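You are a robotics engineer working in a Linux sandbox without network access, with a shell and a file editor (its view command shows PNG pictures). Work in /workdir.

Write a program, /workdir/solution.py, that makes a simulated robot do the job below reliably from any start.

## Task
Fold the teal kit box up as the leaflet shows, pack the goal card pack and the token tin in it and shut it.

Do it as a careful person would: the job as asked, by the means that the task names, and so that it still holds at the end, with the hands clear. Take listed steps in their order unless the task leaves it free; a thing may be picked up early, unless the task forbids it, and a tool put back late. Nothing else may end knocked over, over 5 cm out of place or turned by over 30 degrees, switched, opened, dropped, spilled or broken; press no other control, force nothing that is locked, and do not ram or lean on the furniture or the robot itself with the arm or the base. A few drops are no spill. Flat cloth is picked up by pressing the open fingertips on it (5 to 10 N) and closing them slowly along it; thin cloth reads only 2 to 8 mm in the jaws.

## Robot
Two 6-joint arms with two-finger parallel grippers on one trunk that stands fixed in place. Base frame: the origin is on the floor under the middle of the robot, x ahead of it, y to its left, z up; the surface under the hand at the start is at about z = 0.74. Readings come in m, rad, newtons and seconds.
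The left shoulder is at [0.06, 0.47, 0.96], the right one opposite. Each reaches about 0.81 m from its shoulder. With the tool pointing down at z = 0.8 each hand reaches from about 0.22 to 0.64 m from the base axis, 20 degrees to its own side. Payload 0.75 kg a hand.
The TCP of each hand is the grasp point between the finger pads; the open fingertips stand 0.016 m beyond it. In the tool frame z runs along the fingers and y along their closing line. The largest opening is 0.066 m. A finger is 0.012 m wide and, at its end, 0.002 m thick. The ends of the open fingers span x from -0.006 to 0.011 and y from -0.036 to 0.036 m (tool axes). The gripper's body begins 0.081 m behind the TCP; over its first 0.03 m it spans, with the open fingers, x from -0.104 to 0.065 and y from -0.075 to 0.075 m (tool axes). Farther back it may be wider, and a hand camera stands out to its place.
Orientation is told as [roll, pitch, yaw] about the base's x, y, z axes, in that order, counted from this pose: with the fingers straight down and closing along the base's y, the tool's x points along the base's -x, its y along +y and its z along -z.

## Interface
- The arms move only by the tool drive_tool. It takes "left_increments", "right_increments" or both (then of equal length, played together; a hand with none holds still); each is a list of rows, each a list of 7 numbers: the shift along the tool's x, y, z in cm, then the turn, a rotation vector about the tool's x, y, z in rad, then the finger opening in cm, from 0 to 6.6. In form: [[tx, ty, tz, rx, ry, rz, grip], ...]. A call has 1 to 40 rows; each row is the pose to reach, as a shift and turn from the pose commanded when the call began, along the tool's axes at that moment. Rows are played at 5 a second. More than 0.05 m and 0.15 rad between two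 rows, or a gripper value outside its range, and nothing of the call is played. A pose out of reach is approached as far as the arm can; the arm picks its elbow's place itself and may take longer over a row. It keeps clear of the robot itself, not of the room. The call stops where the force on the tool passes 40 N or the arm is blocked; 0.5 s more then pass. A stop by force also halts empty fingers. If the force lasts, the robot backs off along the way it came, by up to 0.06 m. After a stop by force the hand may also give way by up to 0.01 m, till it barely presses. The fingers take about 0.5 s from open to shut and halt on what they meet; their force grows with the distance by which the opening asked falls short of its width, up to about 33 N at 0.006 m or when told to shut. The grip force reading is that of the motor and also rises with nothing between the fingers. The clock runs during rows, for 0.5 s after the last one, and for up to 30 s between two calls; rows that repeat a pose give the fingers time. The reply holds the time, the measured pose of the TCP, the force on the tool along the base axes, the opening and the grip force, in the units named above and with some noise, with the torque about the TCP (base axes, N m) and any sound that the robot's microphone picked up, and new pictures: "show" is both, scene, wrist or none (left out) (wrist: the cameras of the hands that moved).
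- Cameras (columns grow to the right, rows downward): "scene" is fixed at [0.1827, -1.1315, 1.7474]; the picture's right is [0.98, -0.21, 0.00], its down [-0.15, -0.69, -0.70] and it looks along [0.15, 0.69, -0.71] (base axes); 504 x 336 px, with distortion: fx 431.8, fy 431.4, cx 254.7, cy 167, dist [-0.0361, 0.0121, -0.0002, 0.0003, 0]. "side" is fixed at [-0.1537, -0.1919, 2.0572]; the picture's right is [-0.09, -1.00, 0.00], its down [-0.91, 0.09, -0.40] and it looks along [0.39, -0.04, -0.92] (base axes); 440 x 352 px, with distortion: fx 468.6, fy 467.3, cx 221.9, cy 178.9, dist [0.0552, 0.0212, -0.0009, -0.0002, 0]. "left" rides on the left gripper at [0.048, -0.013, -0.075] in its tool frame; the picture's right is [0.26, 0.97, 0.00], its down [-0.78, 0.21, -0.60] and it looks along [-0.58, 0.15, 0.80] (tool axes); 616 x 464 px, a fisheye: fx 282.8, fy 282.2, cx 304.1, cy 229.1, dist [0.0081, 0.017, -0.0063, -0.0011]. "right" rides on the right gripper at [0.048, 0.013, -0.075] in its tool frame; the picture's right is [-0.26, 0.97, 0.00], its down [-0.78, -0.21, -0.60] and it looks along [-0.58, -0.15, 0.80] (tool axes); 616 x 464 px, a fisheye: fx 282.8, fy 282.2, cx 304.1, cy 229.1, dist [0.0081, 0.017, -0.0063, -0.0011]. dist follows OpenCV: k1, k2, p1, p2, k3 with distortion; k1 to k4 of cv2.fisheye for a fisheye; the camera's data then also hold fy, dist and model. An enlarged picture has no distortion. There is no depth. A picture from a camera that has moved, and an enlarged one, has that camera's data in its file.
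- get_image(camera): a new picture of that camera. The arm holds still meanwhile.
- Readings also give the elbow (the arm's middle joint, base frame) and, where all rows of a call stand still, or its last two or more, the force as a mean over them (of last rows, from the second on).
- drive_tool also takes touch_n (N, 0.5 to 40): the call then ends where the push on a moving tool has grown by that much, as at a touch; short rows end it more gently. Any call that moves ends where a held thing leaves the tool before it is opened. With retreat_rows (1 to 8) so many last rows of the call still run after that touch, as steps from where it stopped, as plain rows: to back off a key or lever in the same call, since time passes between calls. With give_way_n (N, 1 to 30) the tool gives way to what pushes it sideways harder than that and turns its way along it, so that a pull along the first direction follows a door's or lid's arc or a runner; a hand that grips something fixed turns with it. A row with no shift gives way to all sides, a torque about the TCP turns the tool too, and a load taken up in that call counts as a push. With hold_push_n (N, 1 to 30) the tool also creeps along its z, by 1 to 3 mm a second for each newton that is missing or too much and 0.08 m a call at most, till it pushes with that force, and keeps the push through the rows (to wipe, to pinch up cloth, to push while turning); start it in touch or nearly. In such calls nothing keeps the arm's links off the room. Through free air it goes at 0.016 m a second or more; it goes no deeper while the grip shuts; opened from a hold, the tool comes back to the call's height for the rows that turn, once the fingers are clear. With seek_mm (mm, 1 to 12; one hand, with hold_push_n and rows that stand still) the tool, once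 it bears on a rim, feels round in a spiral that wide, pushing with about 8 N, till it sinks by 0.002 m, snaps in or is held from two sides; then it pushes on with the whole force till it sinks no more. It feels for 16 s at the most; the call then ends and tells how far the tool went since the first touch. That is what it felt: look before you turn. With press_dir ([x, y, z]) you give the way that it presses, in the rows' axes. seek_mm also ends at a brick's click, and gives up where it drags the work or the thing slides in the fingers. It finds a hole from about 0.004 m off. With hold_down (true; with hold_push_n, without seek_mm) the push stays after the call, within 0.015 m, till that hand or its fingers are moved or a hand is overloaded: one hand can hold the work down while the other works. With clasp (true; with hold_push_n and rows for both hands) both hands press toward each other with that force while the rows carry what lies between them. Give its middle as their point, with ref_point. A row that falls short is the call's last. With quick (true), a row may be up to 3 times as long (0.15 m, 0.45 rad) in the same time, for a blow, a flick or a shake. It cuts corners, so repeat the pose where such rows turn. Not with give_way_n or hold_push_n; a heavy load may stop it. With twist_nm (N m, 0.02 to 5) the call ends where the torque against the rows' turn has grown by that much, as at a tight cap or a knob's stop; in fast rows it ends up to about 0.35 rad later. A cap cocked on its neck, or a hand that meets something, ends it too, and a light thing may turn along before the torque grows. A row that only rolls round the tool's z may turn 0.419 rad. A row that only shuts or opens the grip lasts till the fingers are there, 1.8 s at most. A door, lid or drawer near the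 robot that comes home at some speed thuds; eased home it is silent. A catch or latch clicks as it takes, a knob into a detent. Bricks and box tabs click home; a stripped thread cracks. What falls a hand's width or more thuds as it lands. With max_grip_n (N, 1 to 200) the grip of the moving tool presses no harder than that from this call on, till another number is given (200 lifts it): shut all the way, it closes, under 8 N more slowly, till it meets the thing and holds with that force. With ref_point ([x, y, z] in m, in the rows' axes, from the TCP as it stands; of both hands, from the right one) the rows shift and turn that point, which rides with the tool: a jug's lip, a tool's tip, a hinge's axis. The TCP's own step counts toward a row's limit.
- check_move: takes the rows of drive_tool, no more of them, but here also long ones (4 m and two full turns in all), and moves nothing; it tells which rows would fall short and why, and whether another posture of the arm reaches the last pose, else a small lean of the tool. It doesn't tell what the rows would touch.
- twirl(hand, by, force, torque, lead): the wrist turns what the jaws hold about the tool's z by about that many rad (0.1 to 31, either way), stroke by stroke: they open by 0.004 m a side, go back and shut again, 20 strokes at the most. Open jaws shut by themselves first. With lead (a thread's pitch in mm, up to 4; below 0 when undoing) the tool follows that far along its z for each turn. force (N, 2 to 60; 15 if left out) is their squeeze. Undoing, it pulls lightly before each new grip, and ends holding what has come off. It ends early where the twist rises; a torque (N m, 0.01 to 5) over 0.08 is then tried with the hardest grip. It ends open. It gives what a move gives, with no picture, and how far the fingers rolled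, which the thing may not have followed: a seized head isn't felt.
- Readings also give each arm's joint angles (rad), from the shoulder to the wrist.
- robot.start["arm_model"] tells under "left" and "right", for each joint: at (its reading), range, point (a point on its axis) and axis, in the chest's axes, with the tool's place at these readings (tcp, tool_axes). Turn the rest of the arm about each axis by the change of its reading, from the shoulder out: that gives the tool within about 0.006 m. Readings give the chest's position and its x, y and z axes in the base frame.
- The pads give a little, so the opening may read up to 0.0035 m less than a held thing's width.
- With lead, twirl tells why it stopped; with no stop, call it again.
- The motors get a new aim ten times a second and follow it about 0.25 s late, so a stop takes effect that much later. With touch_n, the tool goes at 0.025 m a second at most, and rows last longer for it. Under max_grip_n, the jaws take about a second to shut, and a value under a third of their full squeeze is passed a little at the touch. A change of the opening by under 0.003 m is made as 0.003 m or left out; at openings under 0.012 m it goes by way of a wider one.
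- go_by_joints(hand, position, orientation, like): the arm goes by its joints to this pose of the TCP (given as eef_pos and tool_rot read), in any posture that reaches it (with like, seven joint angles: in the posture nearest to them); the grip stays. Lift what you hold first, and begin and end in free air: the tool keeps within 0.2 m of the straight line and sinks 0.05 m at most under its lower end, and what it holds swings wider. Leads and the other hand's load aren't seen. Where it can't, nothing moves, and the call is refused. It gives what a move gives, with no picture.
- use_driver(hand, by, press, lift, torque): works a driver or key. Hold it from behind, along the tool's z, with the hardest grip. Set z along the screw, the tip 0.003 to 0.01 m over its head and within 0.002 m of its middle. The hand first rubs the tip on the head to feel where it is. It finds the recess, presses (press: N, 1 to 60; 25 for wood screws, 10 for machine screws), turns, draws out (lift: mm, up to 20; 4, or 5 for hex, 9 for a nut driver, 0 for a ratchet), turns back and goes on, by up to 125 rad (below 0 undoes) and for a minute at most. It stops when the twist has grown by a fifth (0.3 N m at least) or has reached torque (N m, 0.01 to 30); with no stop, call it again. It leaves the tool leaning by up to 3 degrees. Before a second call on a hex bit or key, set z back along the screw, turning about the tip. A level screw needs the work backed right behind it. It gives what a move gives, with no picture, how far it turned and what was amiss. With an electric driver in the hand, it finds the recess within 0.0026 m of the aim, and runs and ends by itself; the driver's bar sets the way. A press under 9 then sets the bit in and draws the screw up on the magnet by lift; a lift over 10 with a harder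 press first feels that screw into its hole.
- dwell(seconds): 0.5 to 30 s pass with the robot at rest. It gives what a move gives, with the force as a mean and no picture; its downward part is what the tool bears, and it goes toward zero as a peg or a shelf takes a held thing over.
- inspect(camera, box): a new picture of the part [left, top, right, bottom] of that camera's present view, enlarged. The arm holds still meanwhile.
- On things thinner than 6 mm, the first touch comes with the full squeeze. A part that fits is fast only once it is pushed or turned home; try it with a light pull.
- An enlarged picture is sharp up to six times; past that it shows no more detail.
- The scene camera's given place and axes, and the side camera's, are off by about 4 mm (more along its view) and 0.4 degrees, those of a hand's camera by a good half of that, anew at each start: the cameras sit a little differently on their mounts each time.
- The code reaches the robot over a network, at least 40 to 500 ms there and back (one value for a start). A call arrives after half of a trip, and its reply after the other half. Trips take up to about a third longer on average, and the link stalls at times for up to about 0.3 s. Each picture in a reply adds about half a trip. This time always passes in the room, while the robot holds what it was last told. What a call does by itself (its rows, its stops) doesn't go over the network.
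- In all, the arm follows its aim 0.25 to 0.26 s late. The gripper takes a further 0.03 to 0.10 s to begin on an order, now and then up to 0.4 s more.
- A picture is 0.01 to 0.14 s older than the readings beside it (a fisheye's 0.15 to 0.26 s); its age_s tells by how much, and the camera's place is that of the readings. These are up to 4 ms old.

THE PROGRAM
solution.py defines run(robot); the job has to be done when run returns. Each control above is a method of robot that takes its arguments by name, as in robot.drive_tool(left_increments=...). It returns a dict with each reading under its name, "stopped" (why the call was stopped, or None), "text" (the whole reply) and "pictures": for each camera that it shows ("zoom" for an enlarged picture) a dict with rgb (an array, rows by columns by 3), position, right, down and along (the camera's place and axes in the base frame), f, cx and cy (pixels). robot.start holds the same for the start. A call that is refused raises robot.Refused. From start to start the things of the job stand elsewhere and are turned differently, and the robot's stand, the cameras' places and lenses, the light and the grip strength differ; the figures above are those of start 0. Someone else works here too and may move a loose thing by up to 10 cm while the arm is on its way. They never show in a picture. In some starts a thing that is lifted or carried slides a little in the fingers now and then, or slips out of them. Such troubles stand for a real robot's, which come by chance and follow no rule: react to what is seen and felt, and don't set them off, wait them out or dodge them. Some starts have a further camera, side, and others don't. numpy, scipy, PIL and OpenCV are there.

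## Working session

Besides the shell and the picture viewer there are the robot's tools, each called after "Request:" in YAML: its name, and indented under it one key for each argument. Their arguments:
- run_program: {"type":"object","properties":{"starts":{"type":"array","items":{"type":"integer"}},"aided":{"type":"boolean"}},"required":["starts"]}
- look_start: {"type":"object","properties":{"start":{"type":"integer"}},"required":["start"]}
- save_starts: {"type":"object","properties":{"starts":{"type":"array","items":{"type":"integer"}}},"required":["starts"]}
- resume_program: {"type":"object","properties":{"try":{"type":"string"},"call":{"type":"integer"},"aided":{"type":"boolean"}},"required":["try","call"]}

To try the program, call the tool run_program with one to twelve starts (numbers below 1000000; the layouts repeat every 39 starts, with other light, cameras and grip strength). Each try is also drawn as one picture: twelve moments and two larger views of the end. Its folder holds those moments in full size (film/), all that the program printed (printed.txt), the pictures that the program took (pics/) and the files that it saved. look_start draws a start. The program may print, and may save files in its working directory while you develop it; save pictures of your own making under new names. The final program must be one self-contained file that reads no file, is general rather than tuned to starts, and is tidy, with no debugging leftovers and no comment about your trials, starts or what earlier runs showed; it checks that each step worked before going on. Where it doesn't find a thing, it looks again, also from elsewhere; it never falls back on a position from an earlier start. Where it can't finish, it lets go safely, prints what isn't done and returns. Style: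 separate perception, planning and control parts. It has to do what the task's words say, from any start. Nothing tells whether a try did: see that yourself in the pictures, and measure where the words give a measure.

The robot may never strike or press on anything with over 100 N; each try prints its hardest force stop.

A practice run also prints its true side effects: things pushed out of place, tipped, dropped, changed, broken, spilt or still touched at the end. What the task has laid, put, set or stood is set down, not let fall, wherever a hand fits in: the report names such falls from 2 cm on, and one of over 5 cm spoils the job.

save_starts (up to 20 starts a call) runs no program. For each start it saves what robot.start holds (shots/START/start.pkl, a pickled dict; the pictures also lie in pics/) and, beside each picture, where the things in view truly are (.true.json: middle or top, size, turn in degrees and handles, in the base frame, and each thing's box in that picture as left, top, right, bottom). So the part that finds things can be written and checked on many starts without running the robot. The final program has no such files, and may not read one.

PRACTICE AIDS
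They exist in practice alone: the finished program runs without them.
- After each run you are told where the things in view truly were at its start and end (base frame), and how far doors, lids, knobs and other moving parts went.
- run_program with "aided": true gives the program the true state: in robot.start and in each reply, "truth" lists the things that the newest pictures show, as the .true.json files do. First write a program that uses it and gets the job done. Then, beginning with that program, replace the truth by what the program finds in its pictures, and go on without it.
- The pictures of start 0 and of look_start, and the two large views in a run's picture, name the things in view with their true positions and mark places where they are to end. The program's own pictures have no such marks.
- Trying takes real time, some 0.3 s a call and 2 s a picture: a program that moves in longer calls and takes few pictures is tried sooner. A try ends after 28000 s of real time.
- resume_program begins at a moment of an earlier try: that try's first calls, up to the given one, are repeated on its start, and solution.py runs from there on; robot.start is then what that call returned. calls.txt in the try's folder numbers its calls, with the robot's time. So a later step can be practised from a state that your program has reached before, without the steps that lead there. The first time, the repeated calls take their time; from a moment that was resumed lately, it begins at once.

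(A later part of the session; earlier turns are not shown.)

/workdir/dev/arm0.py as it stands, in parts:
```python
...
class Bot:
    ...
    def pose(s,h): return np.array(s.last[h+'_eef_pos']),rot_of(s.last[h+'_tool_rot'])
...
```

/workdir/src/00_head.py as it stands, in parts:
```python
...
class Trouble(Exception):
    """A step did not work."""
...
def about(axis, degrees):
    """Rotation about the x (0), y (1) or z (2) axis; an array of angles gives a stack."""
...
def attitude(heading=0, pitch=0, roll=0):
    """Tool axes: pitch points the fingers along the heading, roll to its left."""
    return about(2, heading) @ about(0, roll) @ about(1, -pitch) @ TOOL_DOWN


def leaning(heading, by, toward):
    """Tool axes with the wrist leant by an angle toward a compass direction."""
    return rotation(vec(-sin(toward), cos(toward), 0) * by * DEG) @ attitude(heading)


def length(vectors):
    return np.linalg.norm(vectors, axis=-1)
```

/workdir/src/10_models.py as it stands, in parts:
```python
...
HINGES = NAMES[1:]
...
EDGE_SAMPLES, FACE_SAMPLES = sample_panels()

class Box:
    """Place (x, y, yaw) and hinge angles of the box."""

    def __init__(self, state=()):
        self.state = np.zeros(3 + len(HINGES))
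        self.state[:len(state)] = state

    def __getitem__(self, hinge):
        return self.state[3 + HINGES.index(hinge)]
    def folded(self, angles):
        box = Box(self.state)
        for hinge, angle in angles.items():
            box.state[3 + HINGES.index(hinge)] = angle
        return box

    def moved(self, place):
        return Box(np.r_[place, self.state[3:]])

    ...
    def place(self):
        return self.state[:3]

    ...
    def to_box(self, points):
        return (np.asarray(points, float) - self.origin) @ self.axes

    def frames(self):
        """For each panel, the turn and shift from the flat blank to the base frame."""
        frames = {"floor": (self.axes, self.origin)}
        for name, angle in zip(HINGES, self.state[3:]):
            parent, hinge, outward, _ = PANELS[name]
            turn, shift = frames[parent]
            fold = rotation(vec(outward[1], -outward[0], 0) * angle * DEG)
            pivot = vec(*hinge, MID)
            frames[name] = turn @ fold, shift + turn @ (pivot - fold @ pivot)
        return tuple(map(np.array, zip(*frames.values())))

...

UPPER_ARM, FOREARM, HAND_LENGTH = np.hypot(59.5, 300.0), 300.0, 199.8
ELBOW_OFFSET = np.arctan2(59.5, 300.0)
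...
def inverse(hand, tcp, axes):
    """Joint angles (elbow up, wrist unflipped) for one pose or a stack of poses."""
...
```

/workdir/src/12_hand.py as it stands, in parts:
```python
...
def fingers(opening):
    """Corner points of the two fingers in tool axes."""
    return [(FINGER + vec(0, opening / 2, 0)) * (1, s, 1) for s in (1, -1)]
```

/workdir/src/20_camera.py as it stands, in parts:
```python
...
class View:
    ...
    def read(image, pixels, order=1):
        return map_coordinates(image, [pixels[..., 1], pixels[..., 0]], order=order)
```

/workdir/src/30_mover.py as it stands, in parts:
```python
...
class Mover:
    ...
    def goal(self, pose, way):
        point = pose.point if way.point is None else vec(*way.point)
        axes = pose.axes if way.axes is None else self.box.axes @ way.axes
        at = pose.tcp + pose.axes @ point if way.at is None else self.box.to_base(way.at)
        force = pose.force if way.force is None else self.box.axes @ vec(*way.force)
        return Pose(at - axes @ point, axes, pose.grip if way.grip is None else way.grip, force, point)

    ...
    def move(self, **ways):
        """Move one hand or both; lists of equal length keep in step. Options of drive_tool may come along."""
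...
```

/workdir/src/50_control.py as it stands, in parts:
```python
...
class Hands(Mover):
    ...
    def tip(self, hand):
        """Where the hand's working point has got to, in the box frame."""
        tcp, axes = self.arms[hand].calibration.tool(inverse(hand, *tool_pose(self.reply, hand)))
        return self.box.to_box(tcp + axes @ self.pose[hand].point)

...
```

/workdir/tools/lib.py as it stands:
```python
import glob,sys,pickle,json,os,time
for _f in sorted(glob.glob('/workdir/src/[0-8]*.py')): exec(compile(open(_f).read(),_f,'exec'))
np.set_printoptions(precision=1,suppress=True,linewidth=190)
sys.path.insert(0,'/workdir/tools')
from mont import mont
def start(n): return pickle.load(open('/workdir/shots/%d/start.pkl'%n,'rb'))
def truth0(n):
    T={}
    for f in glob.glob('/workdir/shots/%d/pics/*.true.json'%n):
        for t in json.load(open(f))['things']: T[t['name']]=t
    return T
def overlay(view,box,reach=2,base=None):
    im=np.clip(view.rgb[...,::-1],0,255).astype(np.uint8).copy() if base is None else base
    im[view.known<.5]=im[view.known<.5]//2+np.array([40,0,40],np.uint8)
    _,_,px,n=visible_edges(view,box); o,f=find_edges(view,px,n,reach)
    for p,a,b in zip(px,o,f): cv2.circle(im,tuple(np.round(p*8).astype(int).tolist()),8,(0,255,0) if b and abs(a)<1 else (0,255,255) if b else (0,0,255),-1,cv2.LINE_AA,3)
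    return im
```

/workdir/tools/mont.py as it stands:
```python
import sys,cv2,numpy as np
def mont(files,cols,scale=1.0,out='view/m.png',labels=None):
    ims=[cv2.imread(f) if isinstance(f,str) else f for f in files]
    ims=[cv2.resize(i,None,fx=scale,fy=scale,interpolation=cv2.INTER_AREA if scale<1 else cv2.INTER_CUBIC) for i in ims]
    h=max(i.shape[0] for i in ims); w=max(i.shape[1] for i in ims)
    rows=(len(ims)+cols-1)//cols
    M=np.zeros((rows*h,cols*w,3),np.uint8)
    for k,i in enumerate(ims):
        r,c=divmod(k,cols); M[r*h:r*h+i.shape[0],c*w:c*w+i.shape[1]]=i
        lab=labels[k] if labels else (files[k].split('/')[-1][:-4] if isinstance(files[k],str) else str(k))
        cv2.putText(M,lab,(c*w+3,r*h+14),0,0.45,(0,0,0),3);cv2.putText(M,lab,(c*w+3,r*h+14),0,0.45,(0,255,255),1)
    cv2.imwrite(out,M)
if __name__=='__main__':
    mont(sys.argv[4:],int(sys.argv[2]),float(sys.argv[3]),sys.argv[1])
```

View /workdir/runs/002_start0/pics/001_zoom.png

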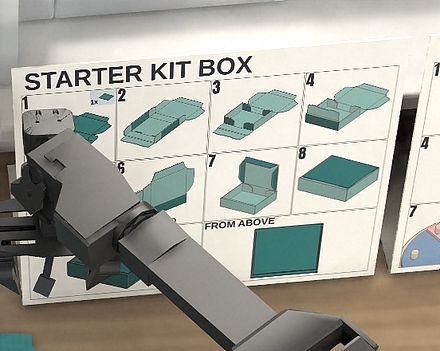

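```bash
cd /workdir && cat > src/32_steps.py <<'EOF'
# ======================================================================================
# Planning: the hands' moves for each fold
# ======================================================================================

PRESS = 15.0
SHUT = 0.0
HEEL, TOE = (9, 0, 16), (-3, 0, 16)     # the fingertips' edges that touch first when the tool is pitched
ROLLED = 57                             # the most that a hand can roll with a fingertip on the table


def springy(angle):
    """The part of a first fold that springs back."""
    return min(angle, 22.5 + 0.325 * (angle - 22.5))


def direction(degrees, s=1):
    """A direction in the v-z plane, counted from the v axis (s = 1) or from its opposite (s = -1)."""
    return vec(0, s * cos(degrees), sin(degrees))


class Crease(namedtuple("Crease", "pivot flat raised radius offset stiffness rest lowest")):
    """A panel that a fingertip pushes round its crease, from the direction flat toward raised.

    The fingertip stays at a radius from the crease and an offset behind the panel.
    """

    def axes(self, angle):
        flat, raised = vec(*self.flat), vec(*self.raised)
        return np.array([cos(angle) * flat + sin(angle) * raised, cos(angle) * raised - sin(angle) * flat,
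                         np.cross(flat, raised)])

    def at(self, angle):
        point = self.pivot + vec(self.radius, -self.offset, 0) @ self.axes(angle)
        return np.maximum(point, (-np.inf, -np.inf, self.lowest))

    def force(self, angle):
        return vec(0, self.stiffness * np.clip(angle - self.rest, 0, springy(angle)) / self.radius, 0)


def press_on(spot, force=PRESS):
    return [Way(spot + 28 * UP, step=14), Way(spot + 8 * UP, step=10), Way(spot, step=3), Way(force=-force * UP)]


def lift_off(spot, height=90):
    return [Way(force=FREE), Way(spot + 25 * UP, step=10), Way(spot + height * UP)]


def bracing(force):
    """For the hand that holds the box down while the other one pushes with a force."""
    return Way(force=(-force[0] / 2, -force[1] / 2, -PRESS))


def capped(vector, limit):
    return vector * min(1, limit / (length(vector) + 1e-9))


def swing(hands, hand, crease, angles, limit=6, posture=lambda angle: None):
    """Push a panel through the angles, adding the force that turns out to be missing. Returns the last force."""
    extra = np.zeros(3)
    for angle in angles:
        force = (crease.force(angle) + extra) @ crease.axes(angle)
        hands.move(**{hand: [Way(crease.at(angle), posture(angle), force=force, step=3.5)],
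                      OTHER[hand]: [bracing(force)]})
        if hands.tip(OTHER[hand])[2] > hands.aim(OTHER[hand])[2] + 8:
            raise Trouble("the box is lifting the hand that holds it down")
        extra = capped(extra + 0.7 * crease.axes(angle) @ hands.missing(hand), limit)
    return force @ crease.axes(angles[-1]).T


def overfold(hands, hand, crease, first, peak, back, limit=6, posture=lambda angle: None):
    """Bend a crease so far that it stays where it should, and let it spring back."""
    first = max(first, crease.rest - 15)
    force = swing(hands, hand, crease, [*np.linspace(first, peak, int((peak - first) / 16) + 2), peak], limit, posture)
    angles = np.linspace(peak, back, 4)[1:]
    forces = [share * force @ crease.axes(angle) for angle, share in zip(angles, (0.5, 0.2, 0))]
    hands.move(**{hand: [Way(crease.at(a), posture(a), force=f, step=5) for a, f in zip(angles, forces)],
                  OTHER[hand]: [bracing(f) for f in forces]})


def strain(hands, steps, limit):
    """Take both hands through pairs of waypoints, adding the forces that turn out to be missing."""
    extra = {hand: np.zeros(3) for hand in HANDS}
    for ways in steps:
        hands.move(**{hand: [way._replace(force=way.force + extra[hand])] for hand, way in ways.items()})
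        for hand, way in ways.items():
            if way.at is not None:
                extra[hand] = capped(extra[hand] + 0.65 * hands.missing(hand), limit)


def on_lid(u, radius, angle):
    return vec(u, LID_V, 2) + radius * direction(angle)


def crease_lid(hands, peak):
    """Lift the lid by its flap, beyond the table's end, while the back wall is held down."""
    u, spot = 30, vec(-55, 98, 2)

    def arc(first, last, count, step):
        return [Way(on_lid(u, 147, angle) - 5 * UP, step=step) for angle in np.linspace(first, last, count)]

    hands.approach(left=Way((u, 305, 110), attitude(0, 0, -55), (3, 33, 16), OPEN),
                   right=Way(spot + (0, -30, 80), attitude(90, 42), HEEL, SHUT))
    hands.move(left=[Way((u, 305, 40)), Way((u, 300, -14), step=8), Way((u, 262, -14), step=8)],
               right=press_on(spot, 14))
    hands.go(LEFT, *arc(0, peak, 13, 10), Way(), *arc(peak, 25, 7, 14), Way((u, 305, 70), step=12))
    hands.move(left=[Way((u, 305, 150))], right=lift_off(spot))


OVER_LID = Way((0, 140, 110), attitude(-90, 5), TIP, SHUT)


def reach_under(hands, panel, ways):
    """Get the right hand's lower finger under a panel. Pressing the creased lid down tips the blank up for that."""
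    if hands.box[panel] < 28:
        hands.go(LEFT, Way(on_lid(0, 40, 50), step=15), *[Way(on_lid(0, 40, a), step=5) for a in (35, 20, 7)],
                 Way(force=-2 * UP))
    hands.go(RIGHT, *ways)
    if hands.box[panel] < 28:
        hands.go(LEFT, Way(force=FREE), *[Way(on_lid(0, 40, a), step=5) for a in (25, 45)], Way((0, 140, 75), step=15))


def fold_side(hands, s, peak):
    name, v, spot = SIDE_NAME[s] + " side", -58, vec(-30 * s, 10, 2)
    hands.approach(left=OVER_LID, right=Way((143 * s, v - 36, 110), attitude(27 * s, 0, ROLLED), (3, -35, 4), OPEN))
    reach_under(hands, name, [Way((143 * s, v - 36, 30), step=15), Way((142 * s, v - 34, 11), step=8),
                              Way((122 * s, v, 8), step=8)])
    hands.go(LEFT, Way(spot + 65 * UP, attitude(-90, 20), HEEL, OPEN), *press_on(spot))
    crease = Crease((FLOOR_U * s, v, MID), (s, 0, 0), UP, 32, 9.35, 3.6, hands.box[name], 8)
    overfold(hands, RIGHT, crease, 30, peak, 80)
    hands.move(left=lift_off(spot), right=[Way((125 * s, v, 40), step=6), Way((125 * s, v, 110))])


def fold_ear(hands, s, f, peak):
    """Push the front (f = -1) or back (f = 1) ear of a side round, while the other hand holds the opposite wall."""
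    hand, name = (LEFT if f > 0 else RIGHT), f"{SIDE_NAME[s]} {END_NAME[f]} ear"
    side, spot = min(hands.box[SIDE_NAME[s] + " side"], 88), vec(0, -92 * f, 2)
    inward = vec(-s * sin(side), 0, cos(side))
    pivot = vec(FLOOR_U * s, EAR_V * f, MID) + 17 * vec(s * cos(side), 0, sin(side))
    crease = Crease(pivot, (0, f, 0), inward, 35, 8, 1.1, hands.box[name], 10)

    def posture(angle):
        lean = vec(-s * np.clip((angle - 90) / 3, 0, 20), 16 * f)
        return leaning(0, length(lean), np.arctan2(lean[1], lean[0]) / DEG)

    first = max(crease.rest - 25, 0)
    entry = crease._replace(offset=24).at(first)
    hands.approach(**{hand: Way(entry + 90 * UP, posture(0), (3, 0, 14), SHUT),
                      OTHER[hand]: Way(spot + 90 * UP, attitude(90 * f, 20), HEEL, OPEN)})
    hands.move(**{hand: [Way(entry + 40 * UP), Way(entry, step=10)], OTHER[hand]: press_on(spot)})
    overfold(hands, hand, crease, first + 20, peak, 70, 3, posture)
    clear = crease._replace(offset=16).at(65)
    hands.move(**{hand: [Way(clear, step=6), Way(clear + 90 * UP, step=15)], OTHER[hand]: lift_off(spot)})


def on_inner_wall(wall, top, inner, radius):
    """A point in the inner wall at given hinge angles, and the direction in which folding moves it."""
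    point = vec(0, -FLOOR_V, MID) + WALL * direction(wall, -1) + WALL_TOP * direction(wall + top, -1)
    return point + radius * direction(wall + top + inner, -1), direction(wall + top + inner + 90, -1)


def crease_inner_wall(hands):
    """Pinch the inner wall and turn it up, so that it will lean inward once the front wall stands."""
    pinch = vec(0, -141, 28)

    def turned(wall, top, inner, share=1.0):
        return Way(on_inner_wall(wall, top, inner, 19.6)[0], attitude(0, 0, 90 - wall - top - inner), TIP,
                   force=-2.8 * share * UP, step=4, turn=0.1)

    hands.approach(left=OVER_LID, right=Way((0, -205, 80), attitude(0, 0, ROLLED), (3, -33, 16), OPEN))
    reach_under(hands, "front wall", [Way((0, -200, 38), step=12), Way(pinch, step=10)])
    hands.move(left=[Way((0, 170, 130))],
               right=[*[Way(pinch, point=(3, -w / 2, 16), grip=w) for w in (55, 44, 33, 22, 12)],
                      Way(pinch, point=(3, -1, 16), grip=SHUT, rows=4)])
    hands.go(RIGHT, turned(8, 16, 28), turned(3, 20, 50), turned(2, 22, 75), turned(2, 22, 95), Way(rows=2),
             turned(2, 12, 75, 0.5), turned(2, 4, 52, 0), Way(grip=30, rows=3))
    hands.go(RIGHT, Way(hands.aim(RIGHT) + (0, -25, 40), step=10), Way(hands.aim(RIGHT) + (0, -40, 80)))


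def lock_front(hands):
    """Raise the front wall, roll the inner wall down over the ears and press its tabs home."""
    u, spot, radius, low = 20, vec(35, 30, 2), 29, 20
    hands.approach(left=OVER_LID, right=Way((u, -175, 90), attitude(0, 0, ROLLED), (3, -33, 16), OPEN))
    reach_under(hands, "front wall", [Way((u, -175, 60)), Way((u, -98, 18), step=10)])
    hands.go(LEFT, Way(spot + 80 * UP, leaning(-80, 26, 80), TIP, SHUT), *press_on(spot))
    wall = Crease((u, -FLOOR_V, MID), (0, -1, 0), UP, 30, 2, 3.4, hands.box["front wall"], 5)
    swing(hands, RIGHT, wall, (45, 60, 75, 88), 3)

    def rolled(top, inner, height, slack=0):
        point, push = on_inner_wall(90, top, inner, radius)
        outer, point = vec(u, -FLOOR_V - MID, height), point - MID * push + (u, 0, 0)
        span = point - outer
        way = Way(outer, attitude(0, 0, min(np.arctan2(span[2], span[1]) / DEG, ROLLED)),
                  (3, -(length(span) + slack) / 2, 16), length(span) + slack, (0, 4, -2), 4, 0.1)
        return {RIGHT: way, LEFT: bracing(way.force)}

    strain(hands, [rolled(0, 50, 30, 14), rolled(0, 60, 28), rolled(5, 80, 24), rolled(15, 100, low),
                   rolled(30, 112, low), rolled(45, 118, low), rolled(55, 120, low)], 3)
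    hands.go(RIGHT, Way(grip=SHUT, rows=4))
    ridge = vec(-60, -67.5, 47)
    hands.go(LEFT, *lift_off(spot, 60), Way((-20, 60, 100)), Way(ridge + 40 * UP, leaning(0, 25, 110)))
    hands.go(LEFT, Way(ridge + 8 * UP, step=8), Way(ridge, step=2), Way(force=-15 * UP))
    for _ in range(2):
        hands.go(RIGHT, Way(grip=12, rows=4))
        hands.go(RIGHT, Way(grip=SHUT, rows=4))
    hands.go(RIGHT, Way(force=FREE), Way(grip=30, rows=3))
    hands.go(LEFT, *lift_off(ridge, 45), Way((-40, 60, 110)))
    hands.go(RIGHT, Way(hands.aim(RIGHT) + 80 * UP, step=12))


ABOVE_LID = (150, 95)


def hold_lid(hands, u):
    hands.go(RIGHT, Way(on_lid(u, 52, 40), step=12), *[Way(on_lid(u, 52, a), step=5) for a in (28, 14, 0)],
             Way(force=-PRESS * UP))


def free_lid(hands, u):
    hands.go(RIGHT, Way(force=FREE), *[Way(on_lid(u, 52, a), step=5) for a in (14, 28, 45)],
             Way((u, *ABOVE_LID), step=12))


def fold_wing(hands, s, peak):
    name, v = SIDE_NAME[s] + " wing", 218
    hands.approach(left=Way((126 * s, v + 50, 140), attitude(-22 * s, 0, -ROLLED), (3, 30, 4), 56),
                   right=Way((0, *ABOVE_LID), attitude(0, 0, 20), TIP, SHUT))
    hands.go(LEFT, Way((128 * s, v + 50, 55), step=15), Way((124 * s, v + 30, 35), step=10), Way((109 * s, v, 11), step=8))
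    hold_lid(hands, 0)
    overfold(hands, LEFT, Crease((WING_U * s, v, MID), (s, 0, 0), UP, 26, 9.35, 3.2, hands.box[name], 8), 30, peak, 95)
    hands.move(left=[Way((100 * s, v, 60), step=6), Way((100 * s, v + 30, 130))], right=[bracing(FREE)])
    free_lid(hands, 0)


def fold_flap(hands, peak):
    u, held = 35, -45
    hands.approach(left=Way((u, 320, 130), attitude(0, 0, -ROLLED), (3, 34, 15), OPEN),
                   right=Way((held, *ABOVE_LID), attitude(0, 0, 20), TIP, SHUT))
    hands.go(LEFT, Way((u, 330, 45), step=15), Way((u, 274, 10), step=8))
    hold_lid(hands, held)
    overfold(hands, LEFT, Crease((u, FLAP_V, MID), (0, 1, 0), UP, 26, 2.35, 3.2, hands.box["flap"], 2), 35, peak, 60)
    hands.move(left=[Way((u, 285, 45), step=6), Way((u, 300, 130))], right=[bracing(FREE)])
    free_lid(hands, held)


FRONT_RIDGE = vec(0, -69, 46)
OVER_RIDGE = Way(FRONT_RIDGE + (0, -10, 70), attitude(-90, -40), TOE, OPEN)


def behind_lid(wall, lid, radius, offset=2.5):
    """A point behind the lid at given hinge angles, and the direction in which shutting moves it."""
    push = direction(wall + lid + 90)
    return vec(0, FLOOR_V, MID) + WALL * direction(wall) + radius * direction(wall + lid) - offset * push, push


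def raise_back_wall(hands):
    """Slide the fingertips down behind the lid and push the back wall upright."""
    hands.approach(left=Way((0, 310, 130), attitude(-90, 49), TOE, SHUT), right=OVER_RIDGE)
    hands.move(left=[Way((0, 290, 35), step=15), Way((0, 215, 20), step=8)], right=press_on(FRONT_RIDGE, 14))
    hands.go(LEFT, *[Way(behind_lid(wall, lid, 100)[0], step=8) for wall, lid in ((0, 24), (3, 37), (5, 50), (7, 58))],
             Way(behind_lid(7, 58, 60)[0], step=8), Way(behind_lid(7, 58, 30)[0], force=(0, -2, 0), step=6),
             Way((0, 116, 10), force=(0, -3, 0), step=4))

    def pushed(angle, radius=33, share=1.0):
        push = direction(angle + 90)
        force = share * (3.4 * springy(angle) / radius * push - (0, 1.5 * (angle < 40), 0))
        return Way(vec(0, FLOOR_V, MID) + radius * direction(angle) - (6 - angle / 18) * push, force=force, step=4)

    ways = [pushed(22, 38), pushed(34, 35), pushed(50), pushed(70), pushed(90), pushed(93)]
    strain(hands, [{LEFT: way, RIGHT: bracing(way.force)} for way in ways], 5)
    hands.move(left=[pushed(80, share=0.6), pushed(60, share=0.2), pushed(40, share=0), Way((0, 150, 35))],
               right=[bracing(FREE)])
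    hands.move(left=[Way((0, 230, 90)), Way((0, 250, 200))], right=lift_off(FRONT_RIDGE, 70))


def spanning(lid, force):
    """The left hand with its lower finger behind the upright back wall and its upper one on the lid."""
    points = np.array([behind_lid(90, lid, radius, 2.35)[0] for radius in np.linspace(40, 66, 261)])
    back = FLOOR_V + MID - points[:, 1]
    down = np.sqrt(np.maximum((OPEN + 1) ** 2 - back ** 2, 0))
    i = np.abs(points[:, 2] - down - (24 + 0.4 * (90 - lid))).argmin()
    return Way(points[i], attitude(0, 0, -np.arctan2(down[i], back[i]) / DEG), force=vec(*force), step=3, turn=0.06)


def shut_lid(hands):
    """Bring the lid over, bend the flap in behind the front wall and press the lid home."""
    def pushed(wall, lid, roll):
        point, push = behind_lid(wall, lid, 58, 2.35)
        return Way(point, attitude(0, 0, -roll), force=3.4 * max(lid - 33, 0) / 58 * push, step=5)

    hands.approach(left=Way((0, 240, 200), attitude(0, 0, -48), (3, -34, 16), OPEN), right=OVER_RIDGE)
    hands.move(left=[Way((0, 200, 120)), Way((0, 160, 100))], right=press_on(FRONT_RIDGE, 14))
    hands.go(LEFT, pushed(35, 28, 48), pushed(48, 33, 48), pushed(60, 38, 46), pushed(75, 44, 42), pushed(85, 50, 38),
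             pushed(90, 56, 35), spanning(62, (0, -1.5, -1.6)))
    hands.move(left=[Way(force=-1.6 * UP)], right=[Way(force=FREE)])
    hands.go(RIGHT, Way((0, -84, 52), step=6), Way((0, -95, 70), attitude(-90, -25), step=8))
    tucks = [(62, -76, 68, 0, 1.6), (62, -69, 63, 1.5, 1.6), (62, -62, 59, 2.8, 1.6), (62, -57, 56, 3.2, 1.6),
             (62, -57, 56, 3.2, 1.6), (67, -56, 51, 3.5, 3), (72, -56, 50, 3.5, 7), (77, -57, 50, 4, 9), (81, -61, 50, 3, 10)]
    strain(hands, [{LEFT: spanning(lid, (0, -push, -weight)),
                    RIGHT: Way((0, v, z), force=vec(0, push, 0.2 * weight * (lid > 62)), step=3)}
                   for lid, v, z, push, weight in tucks], 4)
    hands.move(left=[spanning(86, (0, 0, -10))], right=[Way((0, -75, 53), force=FREE, step=4)])
    edge = vec(0, -45, 46)
    hands.go(RIGHT, Way((0, -75, 85), step=8), Way(edge + 39 * UP, step=8), Way(edge, step=4), Way(force=-6 * UP))
    start = hands.aim(LEFT)
    hands.go(LEFT, Way(force=FREE), Way(start + (0, 10, 25), step=4), Way(start + (0, 90, 120)))
    hands.go(RIGHT, Way(force=FREE), Way(edge + 14 * UP, step=2), Way(edge + 54 * UP, step=8), Way((0, -120, 130)))
EOF
cat > src/26_room.py <<'EOF'
THING_HEIGHT = 19.0
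PLATE_EDGE, PLATE_HEIGHTS = 170.0, (50.0, 93.0)
TABLE_DEPTH = 490.0
LEAFLET_SLOPE, LEAFLET_HEIGHT = 0.73, 265.0


def outside(*gaps):
    """Distance from a region, given how far a point lies beyond each of its faces."""
    gaps = np.broadcast_arrays(*gaps)
    return np.sqrt(sum(np.maximum(gap, 0) ** 2 for gap in gaps)) + np.minimum(np.maximum.reduce(gaps), 0)


class Room(namedtuple("Room", "far end leaflet_foot leaflet_edge")):
    """The table's far edge (x) and left end (y), and the foot (x) and left edge (y) of the leaning leaflet."""

    def clearance(self, points):
        """How much room points in the base frame have to spare."""
        x, y, z = points[..., 0], points[..., 1], points[..., 2] - TABLE
        plate = outside(x - PLATE_EDGE, z - PLATE_HEIGHTS[1], PLATE_HEIGHTS[0] - z) - 20
        wall = self.far - x - np.where(z < 160, 15, 60)
        slope = (self.leaflet_foot + LEAFLET_SLOPE * z - x) / np.hypot(1, LEAFLET_SLOPE)
        leaflet = outside(slope, y - self.leaflet_edge, z - LEAFLET_HEIGHT) - 12
        table = np.where(z < -4, y - self.end - 8, np.inf)
        return np.minimum(np.minimum(plate, wall), np.minimum(leaflet, table))

    def support(self, points):
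        """How far points lie inside the table's outline."""
        return np.minimum(self.end - points[..., 1], points[..., 0] - (self.far - TABLE_DEPTH))


class Thing(namedtuple("Thing", "name half rounding place base", defaults=(None, 0.0))):
    """A flat thing with rounded corners at a place (x, y, yaw); it is gripped across its own x axis."""

    @property
    def origin(self):
        return vec(*self.place[:2], TABLE)

    @property
    def axes(self):
        return about(2, self.place[2])

    def distance(self, points):
        local = (points - self.origin) @ self.axes
        gaps = np.abs(local[..., :2]) - self.half + self.rounding
        return outside(outside(gaps[..., 0], gaps[..., 1]) - self.rounding, local[..., 2] - self.base - THING_HEIGHT)


PACK = Thing("goal card pack", vec(28, 43), 1.0)
TIN = Thing("token tin", vec(27, 27), 27.0)
EOF
cat > src/34_planner.py <<'EOF'
# ======================================================================================
# Planning: where on the table each step can be done
# ======================================================================================

PLACES = np.array(list(product(np.arange(250, 461, 14), np.arange(-200, 181, 14), np.arange(-42, 43, 6))), float)


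class Rehearsal(Mover):
    """Records the poses of a step without a robot."""

    def __init__(self, box):
        super().__init__()
        self.box, self.poses = box, {hand: [] for hand in HANDS}

    def play(self, paths, **_):
        for hand, path in paths.items():
            self.poses[hand] += path
            self.pose[hand] = path[-1]

    def approach(self, **ways):
        self.play({hand: [self.goal(self.pose[hand], way)] for hand, way in ways.items()})

    def tip(self, hand):
        return self.aim(hand)

    def width(self, hand):
        return self.pose[hand].grip

    def missing(self, _):
        return np.zeros(3)


def thinned(rows, cell):
    """The indices of one row for each occupied cell."""
    return np.unique(np.round(rows / cell), axis=0, return_index=True)[1]


def hand_points(pose):
    ribs = [np.linspace(finger[:4], finger[4:], 3).reshape(-1, 3) for finger in fingers(pose.grip)]
    return np.vstack([*ribs, GRIPPER_BODY]) @ pose.axes.T + pose.tcp


def reach_margin(hand, tcp, axes):
    """How far poses are from the arm's limits, at 3 mm for a degree."""
    joints = inverse(hand, tcp, axes) / DEG
    low, high = vec(-170, -100, 22, -168, 13, -168), vec(170, 67, 160, 168, 122, 168)
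    return 3 * np.minimum(joints - low, high - joints).min(-1)


def carried(points, places):
    """Points that ride with the box, for each of its places (x, y, yaw)."""
    return points @ about(2, -places[:, 2]) + np.c_[places[:, :2], np.zeros(len(places))][:, None]


class Demand:
    """What a step asks of the box's place: reach for the arms, room for hands and box, table under some points."""

    def __init__(self, step, box, supports):
        rehearsal = Rehearsal(box.moved((0, 0, 0)))
        step(rehearsal)
        self.poses, cloud = {}, [np.zeros((0, 3))]
        for hand, poses in rehearsal.poses.items():
            if poses:
                tcp, axes = np.array([pose.tcp for pose in poses]), np.array([pose.axes for pose in poses])
                keep = thinned(np.c_[tcp, 200 * axes[..., 2], 100 * axes[..., 0]], 30)
                self.poses[hand] = tcp[keep], axes[keep]
                cloud += [hand_points(pose) for pose in poses]
        cloud = np.vstack([*cloud, rehearsal.box.points(EDGE_SAMPLES)])
        self.cloud = cloud[thinned(cloud, 16)]
        self.supports = np.array([(*point, TABLE) for point in supports], float)

    def reach(self, places):
        turns = about(2, places[:, 2])[:, None]
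        return np.min([reach_margin(hand, carried(tcp, places), turns @ axes).min(1)
                       for hand, (tcp, axes) in self.poses.items()], 0)

    def clearance(self, places, room):
        return np.minimum(room.clearance(carried(self.cloud, places)).min(1),
                          room.support(carried(self.supports, places)).min(1))

    def distance(self, places, thing):
        low = self.cloud[self.cloud[:, 2] < TABLE + 50]
        return thing.distance(carried(low, places)).min(1) - 8
EOF
cat > /tmp/t1.py <<'EOF'
exec(open('/workdir/tools/lib.py').read())
from functools import partial as P
LAY=[(640,225),(650,245),(645,225),(670,280),(600,280),(590,285),(705,210),(700,180),(595,290),(595,345),(600,280),(690,220),(730,270),(650,210),(645,340),(650,275),(595,335),(700,220),(700,140),(645,335)]
def room0(n): f,e=LAY[n]; return Room(f,e,f-215,e-480)
def things0(n):
    T=truth0(n); return [t._replace(place=vec(*np.array(T[t.name]['centre'][:2])*1000,T[t.name]['yaw'])) for t in(PACK,TIN)]
ROCK=[(0,165),(80,120),(-80,120)]; WING=[(80,235),(-80,235)]; FL=[(84,80),(-84,80)]
S=[('lid',P(crease_lid,peak=72),[(-55,115),(0,150)],{'lid':24}),
('far',P(fold_side,s=1,peak=158),ROCK,{'far side':82}),('near',P(fold_side,s=-1,peak=158),ROCK,{'near side':82}),
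*[('ear%d%d'%(s,f),P(fold_ear,s=s,f=f,peak=160),[(40,105),(-40,105)],{f'{SIDE_NAME[s]} {END_NAME[f]} ear':85}) for f in(1,-1) for s in(1,-1)],
('inner',crease_inner_wall,ROCK,{'inner wall':54}),('lock',lock_front,ROCK,{'front wall':90,'wall top':85,'inner wall':95,'far side':88,'near side':88}),
('nwing',P(fold_wing,s=-1,peak=175),WING,{'near wing':90}),('fwing',P(fold_wing,s=1,peak=165),WING,{'far wing':90}),('flap',P(fold_flap,peak=115),[(70,250),(-70,250)],{'flap':62}),
('back',raise_back_wall,FL,{'back wall':44}),('shut',shut_lid,FL,{})]
if __name__=='__main__':
    box=Box(); D=[]
    for name,st,sup,ang in S:
        t=time.time(); d=Demand(st,box,sup); r=d.reach(PLACES); D.append((name,d,r)); box=box.folded(ang)
        print(name,len(d.cloud),{h:len(p[0]) for h,p in d.poses.items()},'reach ok',(r>0).sum(),r.max().round(),'%.1f'%(time.time()-t))
    print('   '+' '.join('%9s'%s[0] for s in S))
    for n in range(20):
        room=room0(n); th=things0(n); row=[]
        for name,d,r in D:
            ok=r>-15; Pl=PLACES[ok]; m=np.minimum(r[ok],d.clearance(Pl,room)); m2=np.minimum(m,np.minimum(*[d.distance(Pl,t) for t in th]))
            row.append('%4d/%4d'%(m.max(),m2.max()) if ok.any() else '   none  ')
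        print('%2d'%n,*row)
EOF
time python /tmp/t1.py
```

```text
lid 1655 {'left': 17, 'right': 5} reach ok 2401 67.0 0.1
far 1886 {'left': 13, 'right': 12} reach ok 2412 82.0 0.1
near 1862 {'left': 13, 'right': 12} reach ok 3158 76.0 0.1
ear11 1371 {'left': 14, 'right': 4} reach ok 3342 66.0 0.1
ear-11 1366 {'left': 15, 'right': 4} reach ok 4025 67.0 0.1
ear1-1 1365 {'left': 4, 'right': 14} reach ok 3412 66.0 0.1
ear-1-1 1359 {'left': 4, 'right': 15} reach ok 4139 66.0 0.1
inner 1470 {'left': 6, 'right': 22} reach ok 2535 84.0 0.1
lock 2381 {'left': 31, 'right': 19} reach ok 1525 58.0 0.2
nwing 1369 {'left': 15, 'right': 4} reach ok 2237 77.0 0.1
fwing 1387 {'left': 13, 'right': 4} reach ok 1565 79.0 0.1
flap 1273 {'left': 11, 'right': 4} reach ok 1925 75.0 0.1
back 1649 {'left': 21, 'right': 3} reach ok 2595 76.0 0.1
shut 2046 {'left': 21, 'right': 12} reach ok 2399 77.0 0.1
         lid       far      near     ear11    ear-11    ear1-1   ear-1-1     inner      lock     nwing     fwing      flap      back      shut
 0   41/  18   28/  28   48/   6   22/  22   57/  43   44/  43   55/  29   27/  27   29/  29   39/  22   42/  36   56/  51   66/  52   63/  49
 1   35/  19   28/  26   50/  12   30/  30   60/  30   52/  44   53/  29   29/  25   32/  29   36/  36   40/  38   51/  50   65/  50   65/  54
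 2   41/  28   28/  28   48/  12   27/  27   57/  47   49/  49   55/  35   28/  28   31/  31   39/  28   42/  38   56/  55   68/  57   66/  54
 3   28/  10   31/  27   50/   2   36/  31   63/  31   51/  44   43/  12   31/  29   36/  29   39/  15   37/  37   42/  37   64/  40   62/  51
 4   28/ -12   24/   4   34/   0    3/   3   46/  14   30/  17   43/   3   16/  14   17/   7   22/  14   24/   7   40/  23   55/  28   54/  40
 5   23/ -13   19/   2   31/  -6    0/   0   42/  10   22/  13   42/  -3   15/  13   14/   5   15/   9   19/   4   38/  11   51/  24   54/  30
 6   45/  45   35/  35   48/  34   51/  51   57/  52   64/  60   57/  57   43/  43   46/  46   53/  53   47/  47   61/  61   76/  67   75/  64
 7   51/  33   35/  29   39/  34   51/  47   53/  41   57/  51   60/  43   43/  43   42/  42   56/  53   52/  45   69/  66   76/  59   76/  55
 8   22/  -9   24/   6   34/ -10    3/   3   43/  15   27/  19   42/  -2   15/  15   16/   8   14/   8   19/  10   34/  23   55/  26   54/  30
 9    5/ -15   23/   0   27/  -7    3/   3   43/  23   22/   7   26/   0   10/   5    8/   2    8/   2   10/   4   20/  20   46/  19   47/  40
10   28/   5   24/  24   34/  -7    3/   3   46/  39   30/  30   43/   3   16/  16   17/  17   22/   9   24/  16   40/  31   55/  40   54/  51
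11   45/  36   31/  31   48/  34   44/  44   57/  50   63/  61   57/  51   40/  40   43/  43   50/  41   48/  48   60/  60   75/  62   71/  59
12   29/  29   41/  35   58/  47   54/  54   63/  49   61/  60   49/  49   42/  42   50/  50   53/  53   32/  32   61/  61   75/  73   74/  74
13   45/  22   28/  28   44/  16   30/  30   57/  38   54/  46   57/  29   29/  29   35/  35   42/  36   47/  38   62/  51   71/  55   66/  56
14    8/   8   27/  27   37/  11   25/  25   57/  30   38/  38   29/  26   20/  20   20/  17   23/  22   16/  16   22/  22   56/  45   54/  52
15   29/   8   29/  26   49/   0   30/  23   60/  35   48/  31   43/   9   28/  24   31/  21   34/  28   32/  18   42/  37   61/  43   62/  45
16    8/  -6   25/   6   30/ -13    3/   3   43/  15   22/  17   29/  -2   14/   9    8/   6    8/   3   10/   8   20/  17   47/  26   51/  41
17   45/  40   35/  34   48/  24   51/  51   57/  57   63/  63   57/  42   43/  43   45/  45   53/  50   47/  39   59/  59   75/  69   73/  71
18   53/  36   33/  33   29/  21   51/  51   46/  46   46/  46   60/  43   44/  44   35/  35   63/  49   57/  45   70/  65   73/  62   68/  62
19    8/   7   28/  28   37/   6   25/  25   57/  42   38/  38   29/  16   20/  20   21/  21   23/  20   18/  18   27/  27   56/  41   54/  47
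real	2m0.128s
user	1m23.369s
sys	0m36.589s
```

```bash
cd /workdir && ls src && python - <<'EOF'
import re
p='src/10_models.py'; s=open(p).read()
old=s[s.index('class Box:'):s.index('    def frames(self):')]
new='''class Placed:
    """Something with a frame on the table, at a place (x, y, yaw)."""

    place = None

    @property
    def origin(self):
        return vec(*self.place[:2], TABLE)

    @property
    def axes(self):
        return about(2, self.place[2])

    def to_base(self, points):
        return np.asarray(points, float) @ self.axes.T + self.origin

    def to_own(self, points):
        return (np.asarray(points, float) - self.origin) @ self.axes


class Box(Placed):
    """Place and hinge angles of the box."""

    def __init__(self, state=()):
        self.state = np.zeros(3 + len(HINGES))
        self.state[:len(state)] = state
        self.place = self.state[:3]

    def __getitem__(self, hinge):
        return self.state[3 + HINGES.index(hinge)]

    def folded(self, angles):
        box = Box(self.state)
        for hinge, angle in angles.items():
            box.state[3 + HINGES.index(hinge)] = angle
        return box

    def moved(self, place):
        return Box(np.r_[place, self.state[3:]])

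    def outline(self):
        return self.points(EDGE_SAMPLES)

'''
s=s.replace(old,new)
room=open('src/26_room.py').read()
head=room[:room.index('class Thing')]
thing='''class Thing(Placed):
    """A flat thing with rounded corners, lying at some height; it is gripped across its own x axis."""

    def __init__(self, name, half, rounding, place=(0, 0, 0), base=0.0):
        self.name, self.half, self.rounding, self.place, self.base = name, vec(*half), rounding, vec(*place), base
        self.round = rounding == max(half)

    def moved(self, place, base=None):
        return Thing(self.name, self.half, self.rounding, place, self.base if base is None else base)

    def distance(self, points):
        own = self.to_own(points)
        gaps = np.abs(own[..., :2]) - self.half + self.rounding
        return outside(outside(gaps[..., 0], gaps[..., 1]) - self.rounding, own[..., 2] - self.base - THING_HEIGHT)

    def rim(self, inset=0.0, count=48):
        """Points round the top face in its own frame."""
        angles = np.arange(count) * 360 / count
        rays = np.c_[cos(angles), sin(angles)]
        reach = self.half[0] - inset if self.round else 1 / np.abs(rays / (self.half - inset)).max(1)[:, None]
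        return np.c_[rays * reach, np.full(count, self.base + THING_HEIGHT)]

    def outline(self):
        return self.to_base(np.vstack([self.rim(), self.rim() - THING_HEIGHT * UP]))


PACK = Thing("goal card pack", (28, 43), 0)
TIN = Thing("token tin", (27, 27), 27)


'''
s=s.replace('UPPER_ARM, FOREARM, HAND_LENGTH =',head+thing+'UPPER_ARM, FOREARM, HAND_LENGTH =')
open(p,'w').write(s)
import os,glob; os.remove('src/26_room.py')
for f in glob.glob('src/*.py'):
    t=open(f).read(); u=t.replace('.to_box(','.to_own(').replace('hands.box','hands.work')
    if f[4:6] in('30','50','34'): u=u.replace('self.box','self.work').replace('rehearsal.box','rehearsal.work')
    if u!=t: open(f,'w').write(u)
EOF
grep -n "work" src/30_mover.py src/50_control.py src/34_planner.py | cut -c1-150
```

```text
00_head.py
10_models.py
12_hand.py
20_camera.py
22_tracker.py
24_calib.py
26_room.py
30_mover.py
32_steps.py
34_planner.py
50_control.py
src/30_mover.py:20:        self.work = Box()
src/30_mover.py:25:        axes = pose.axes if way.axes is None else self.work.axes @ way.axes
src/30_mover.py:26:        at = pose.tcp + pose.axes @ point if way.at is None else self.work.to_base(way.at)
src/30_mover.py:27:        force = pose.force if way.force is None else self.work.axes @ vec(*way.force)
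src/30_mover.py:63:        """Where the hand's working point is meant to be, in the box frame."""
src/30_mover.py:65:        return self.work.to_own(pose.tcp + pose.axes @ pose.point)
src/50_control.py:112:        """Where the hand's working point has got to, in the box frame."""
src/50_control.py:114:        return self.work.to_own(tcp + axes @ self.pose[hand].point)
src/50_control.py:117:        """The force that would bring the working point to its aim, in box axes."""
src/50_control.py:120:        return np.linalg.solve(compliance, self.work.axes @ (self.aim(hand) - self.tip(hand))) @ self.work.axes
src/34_planner.py:13:        self.work, self.poses = box, {hand: [] for hand in HANDS}
src/34_planner.py:68:        cloud = np.vstack([*cloud, rehearsal.work.points(EDGE_SAMPLES)])
```

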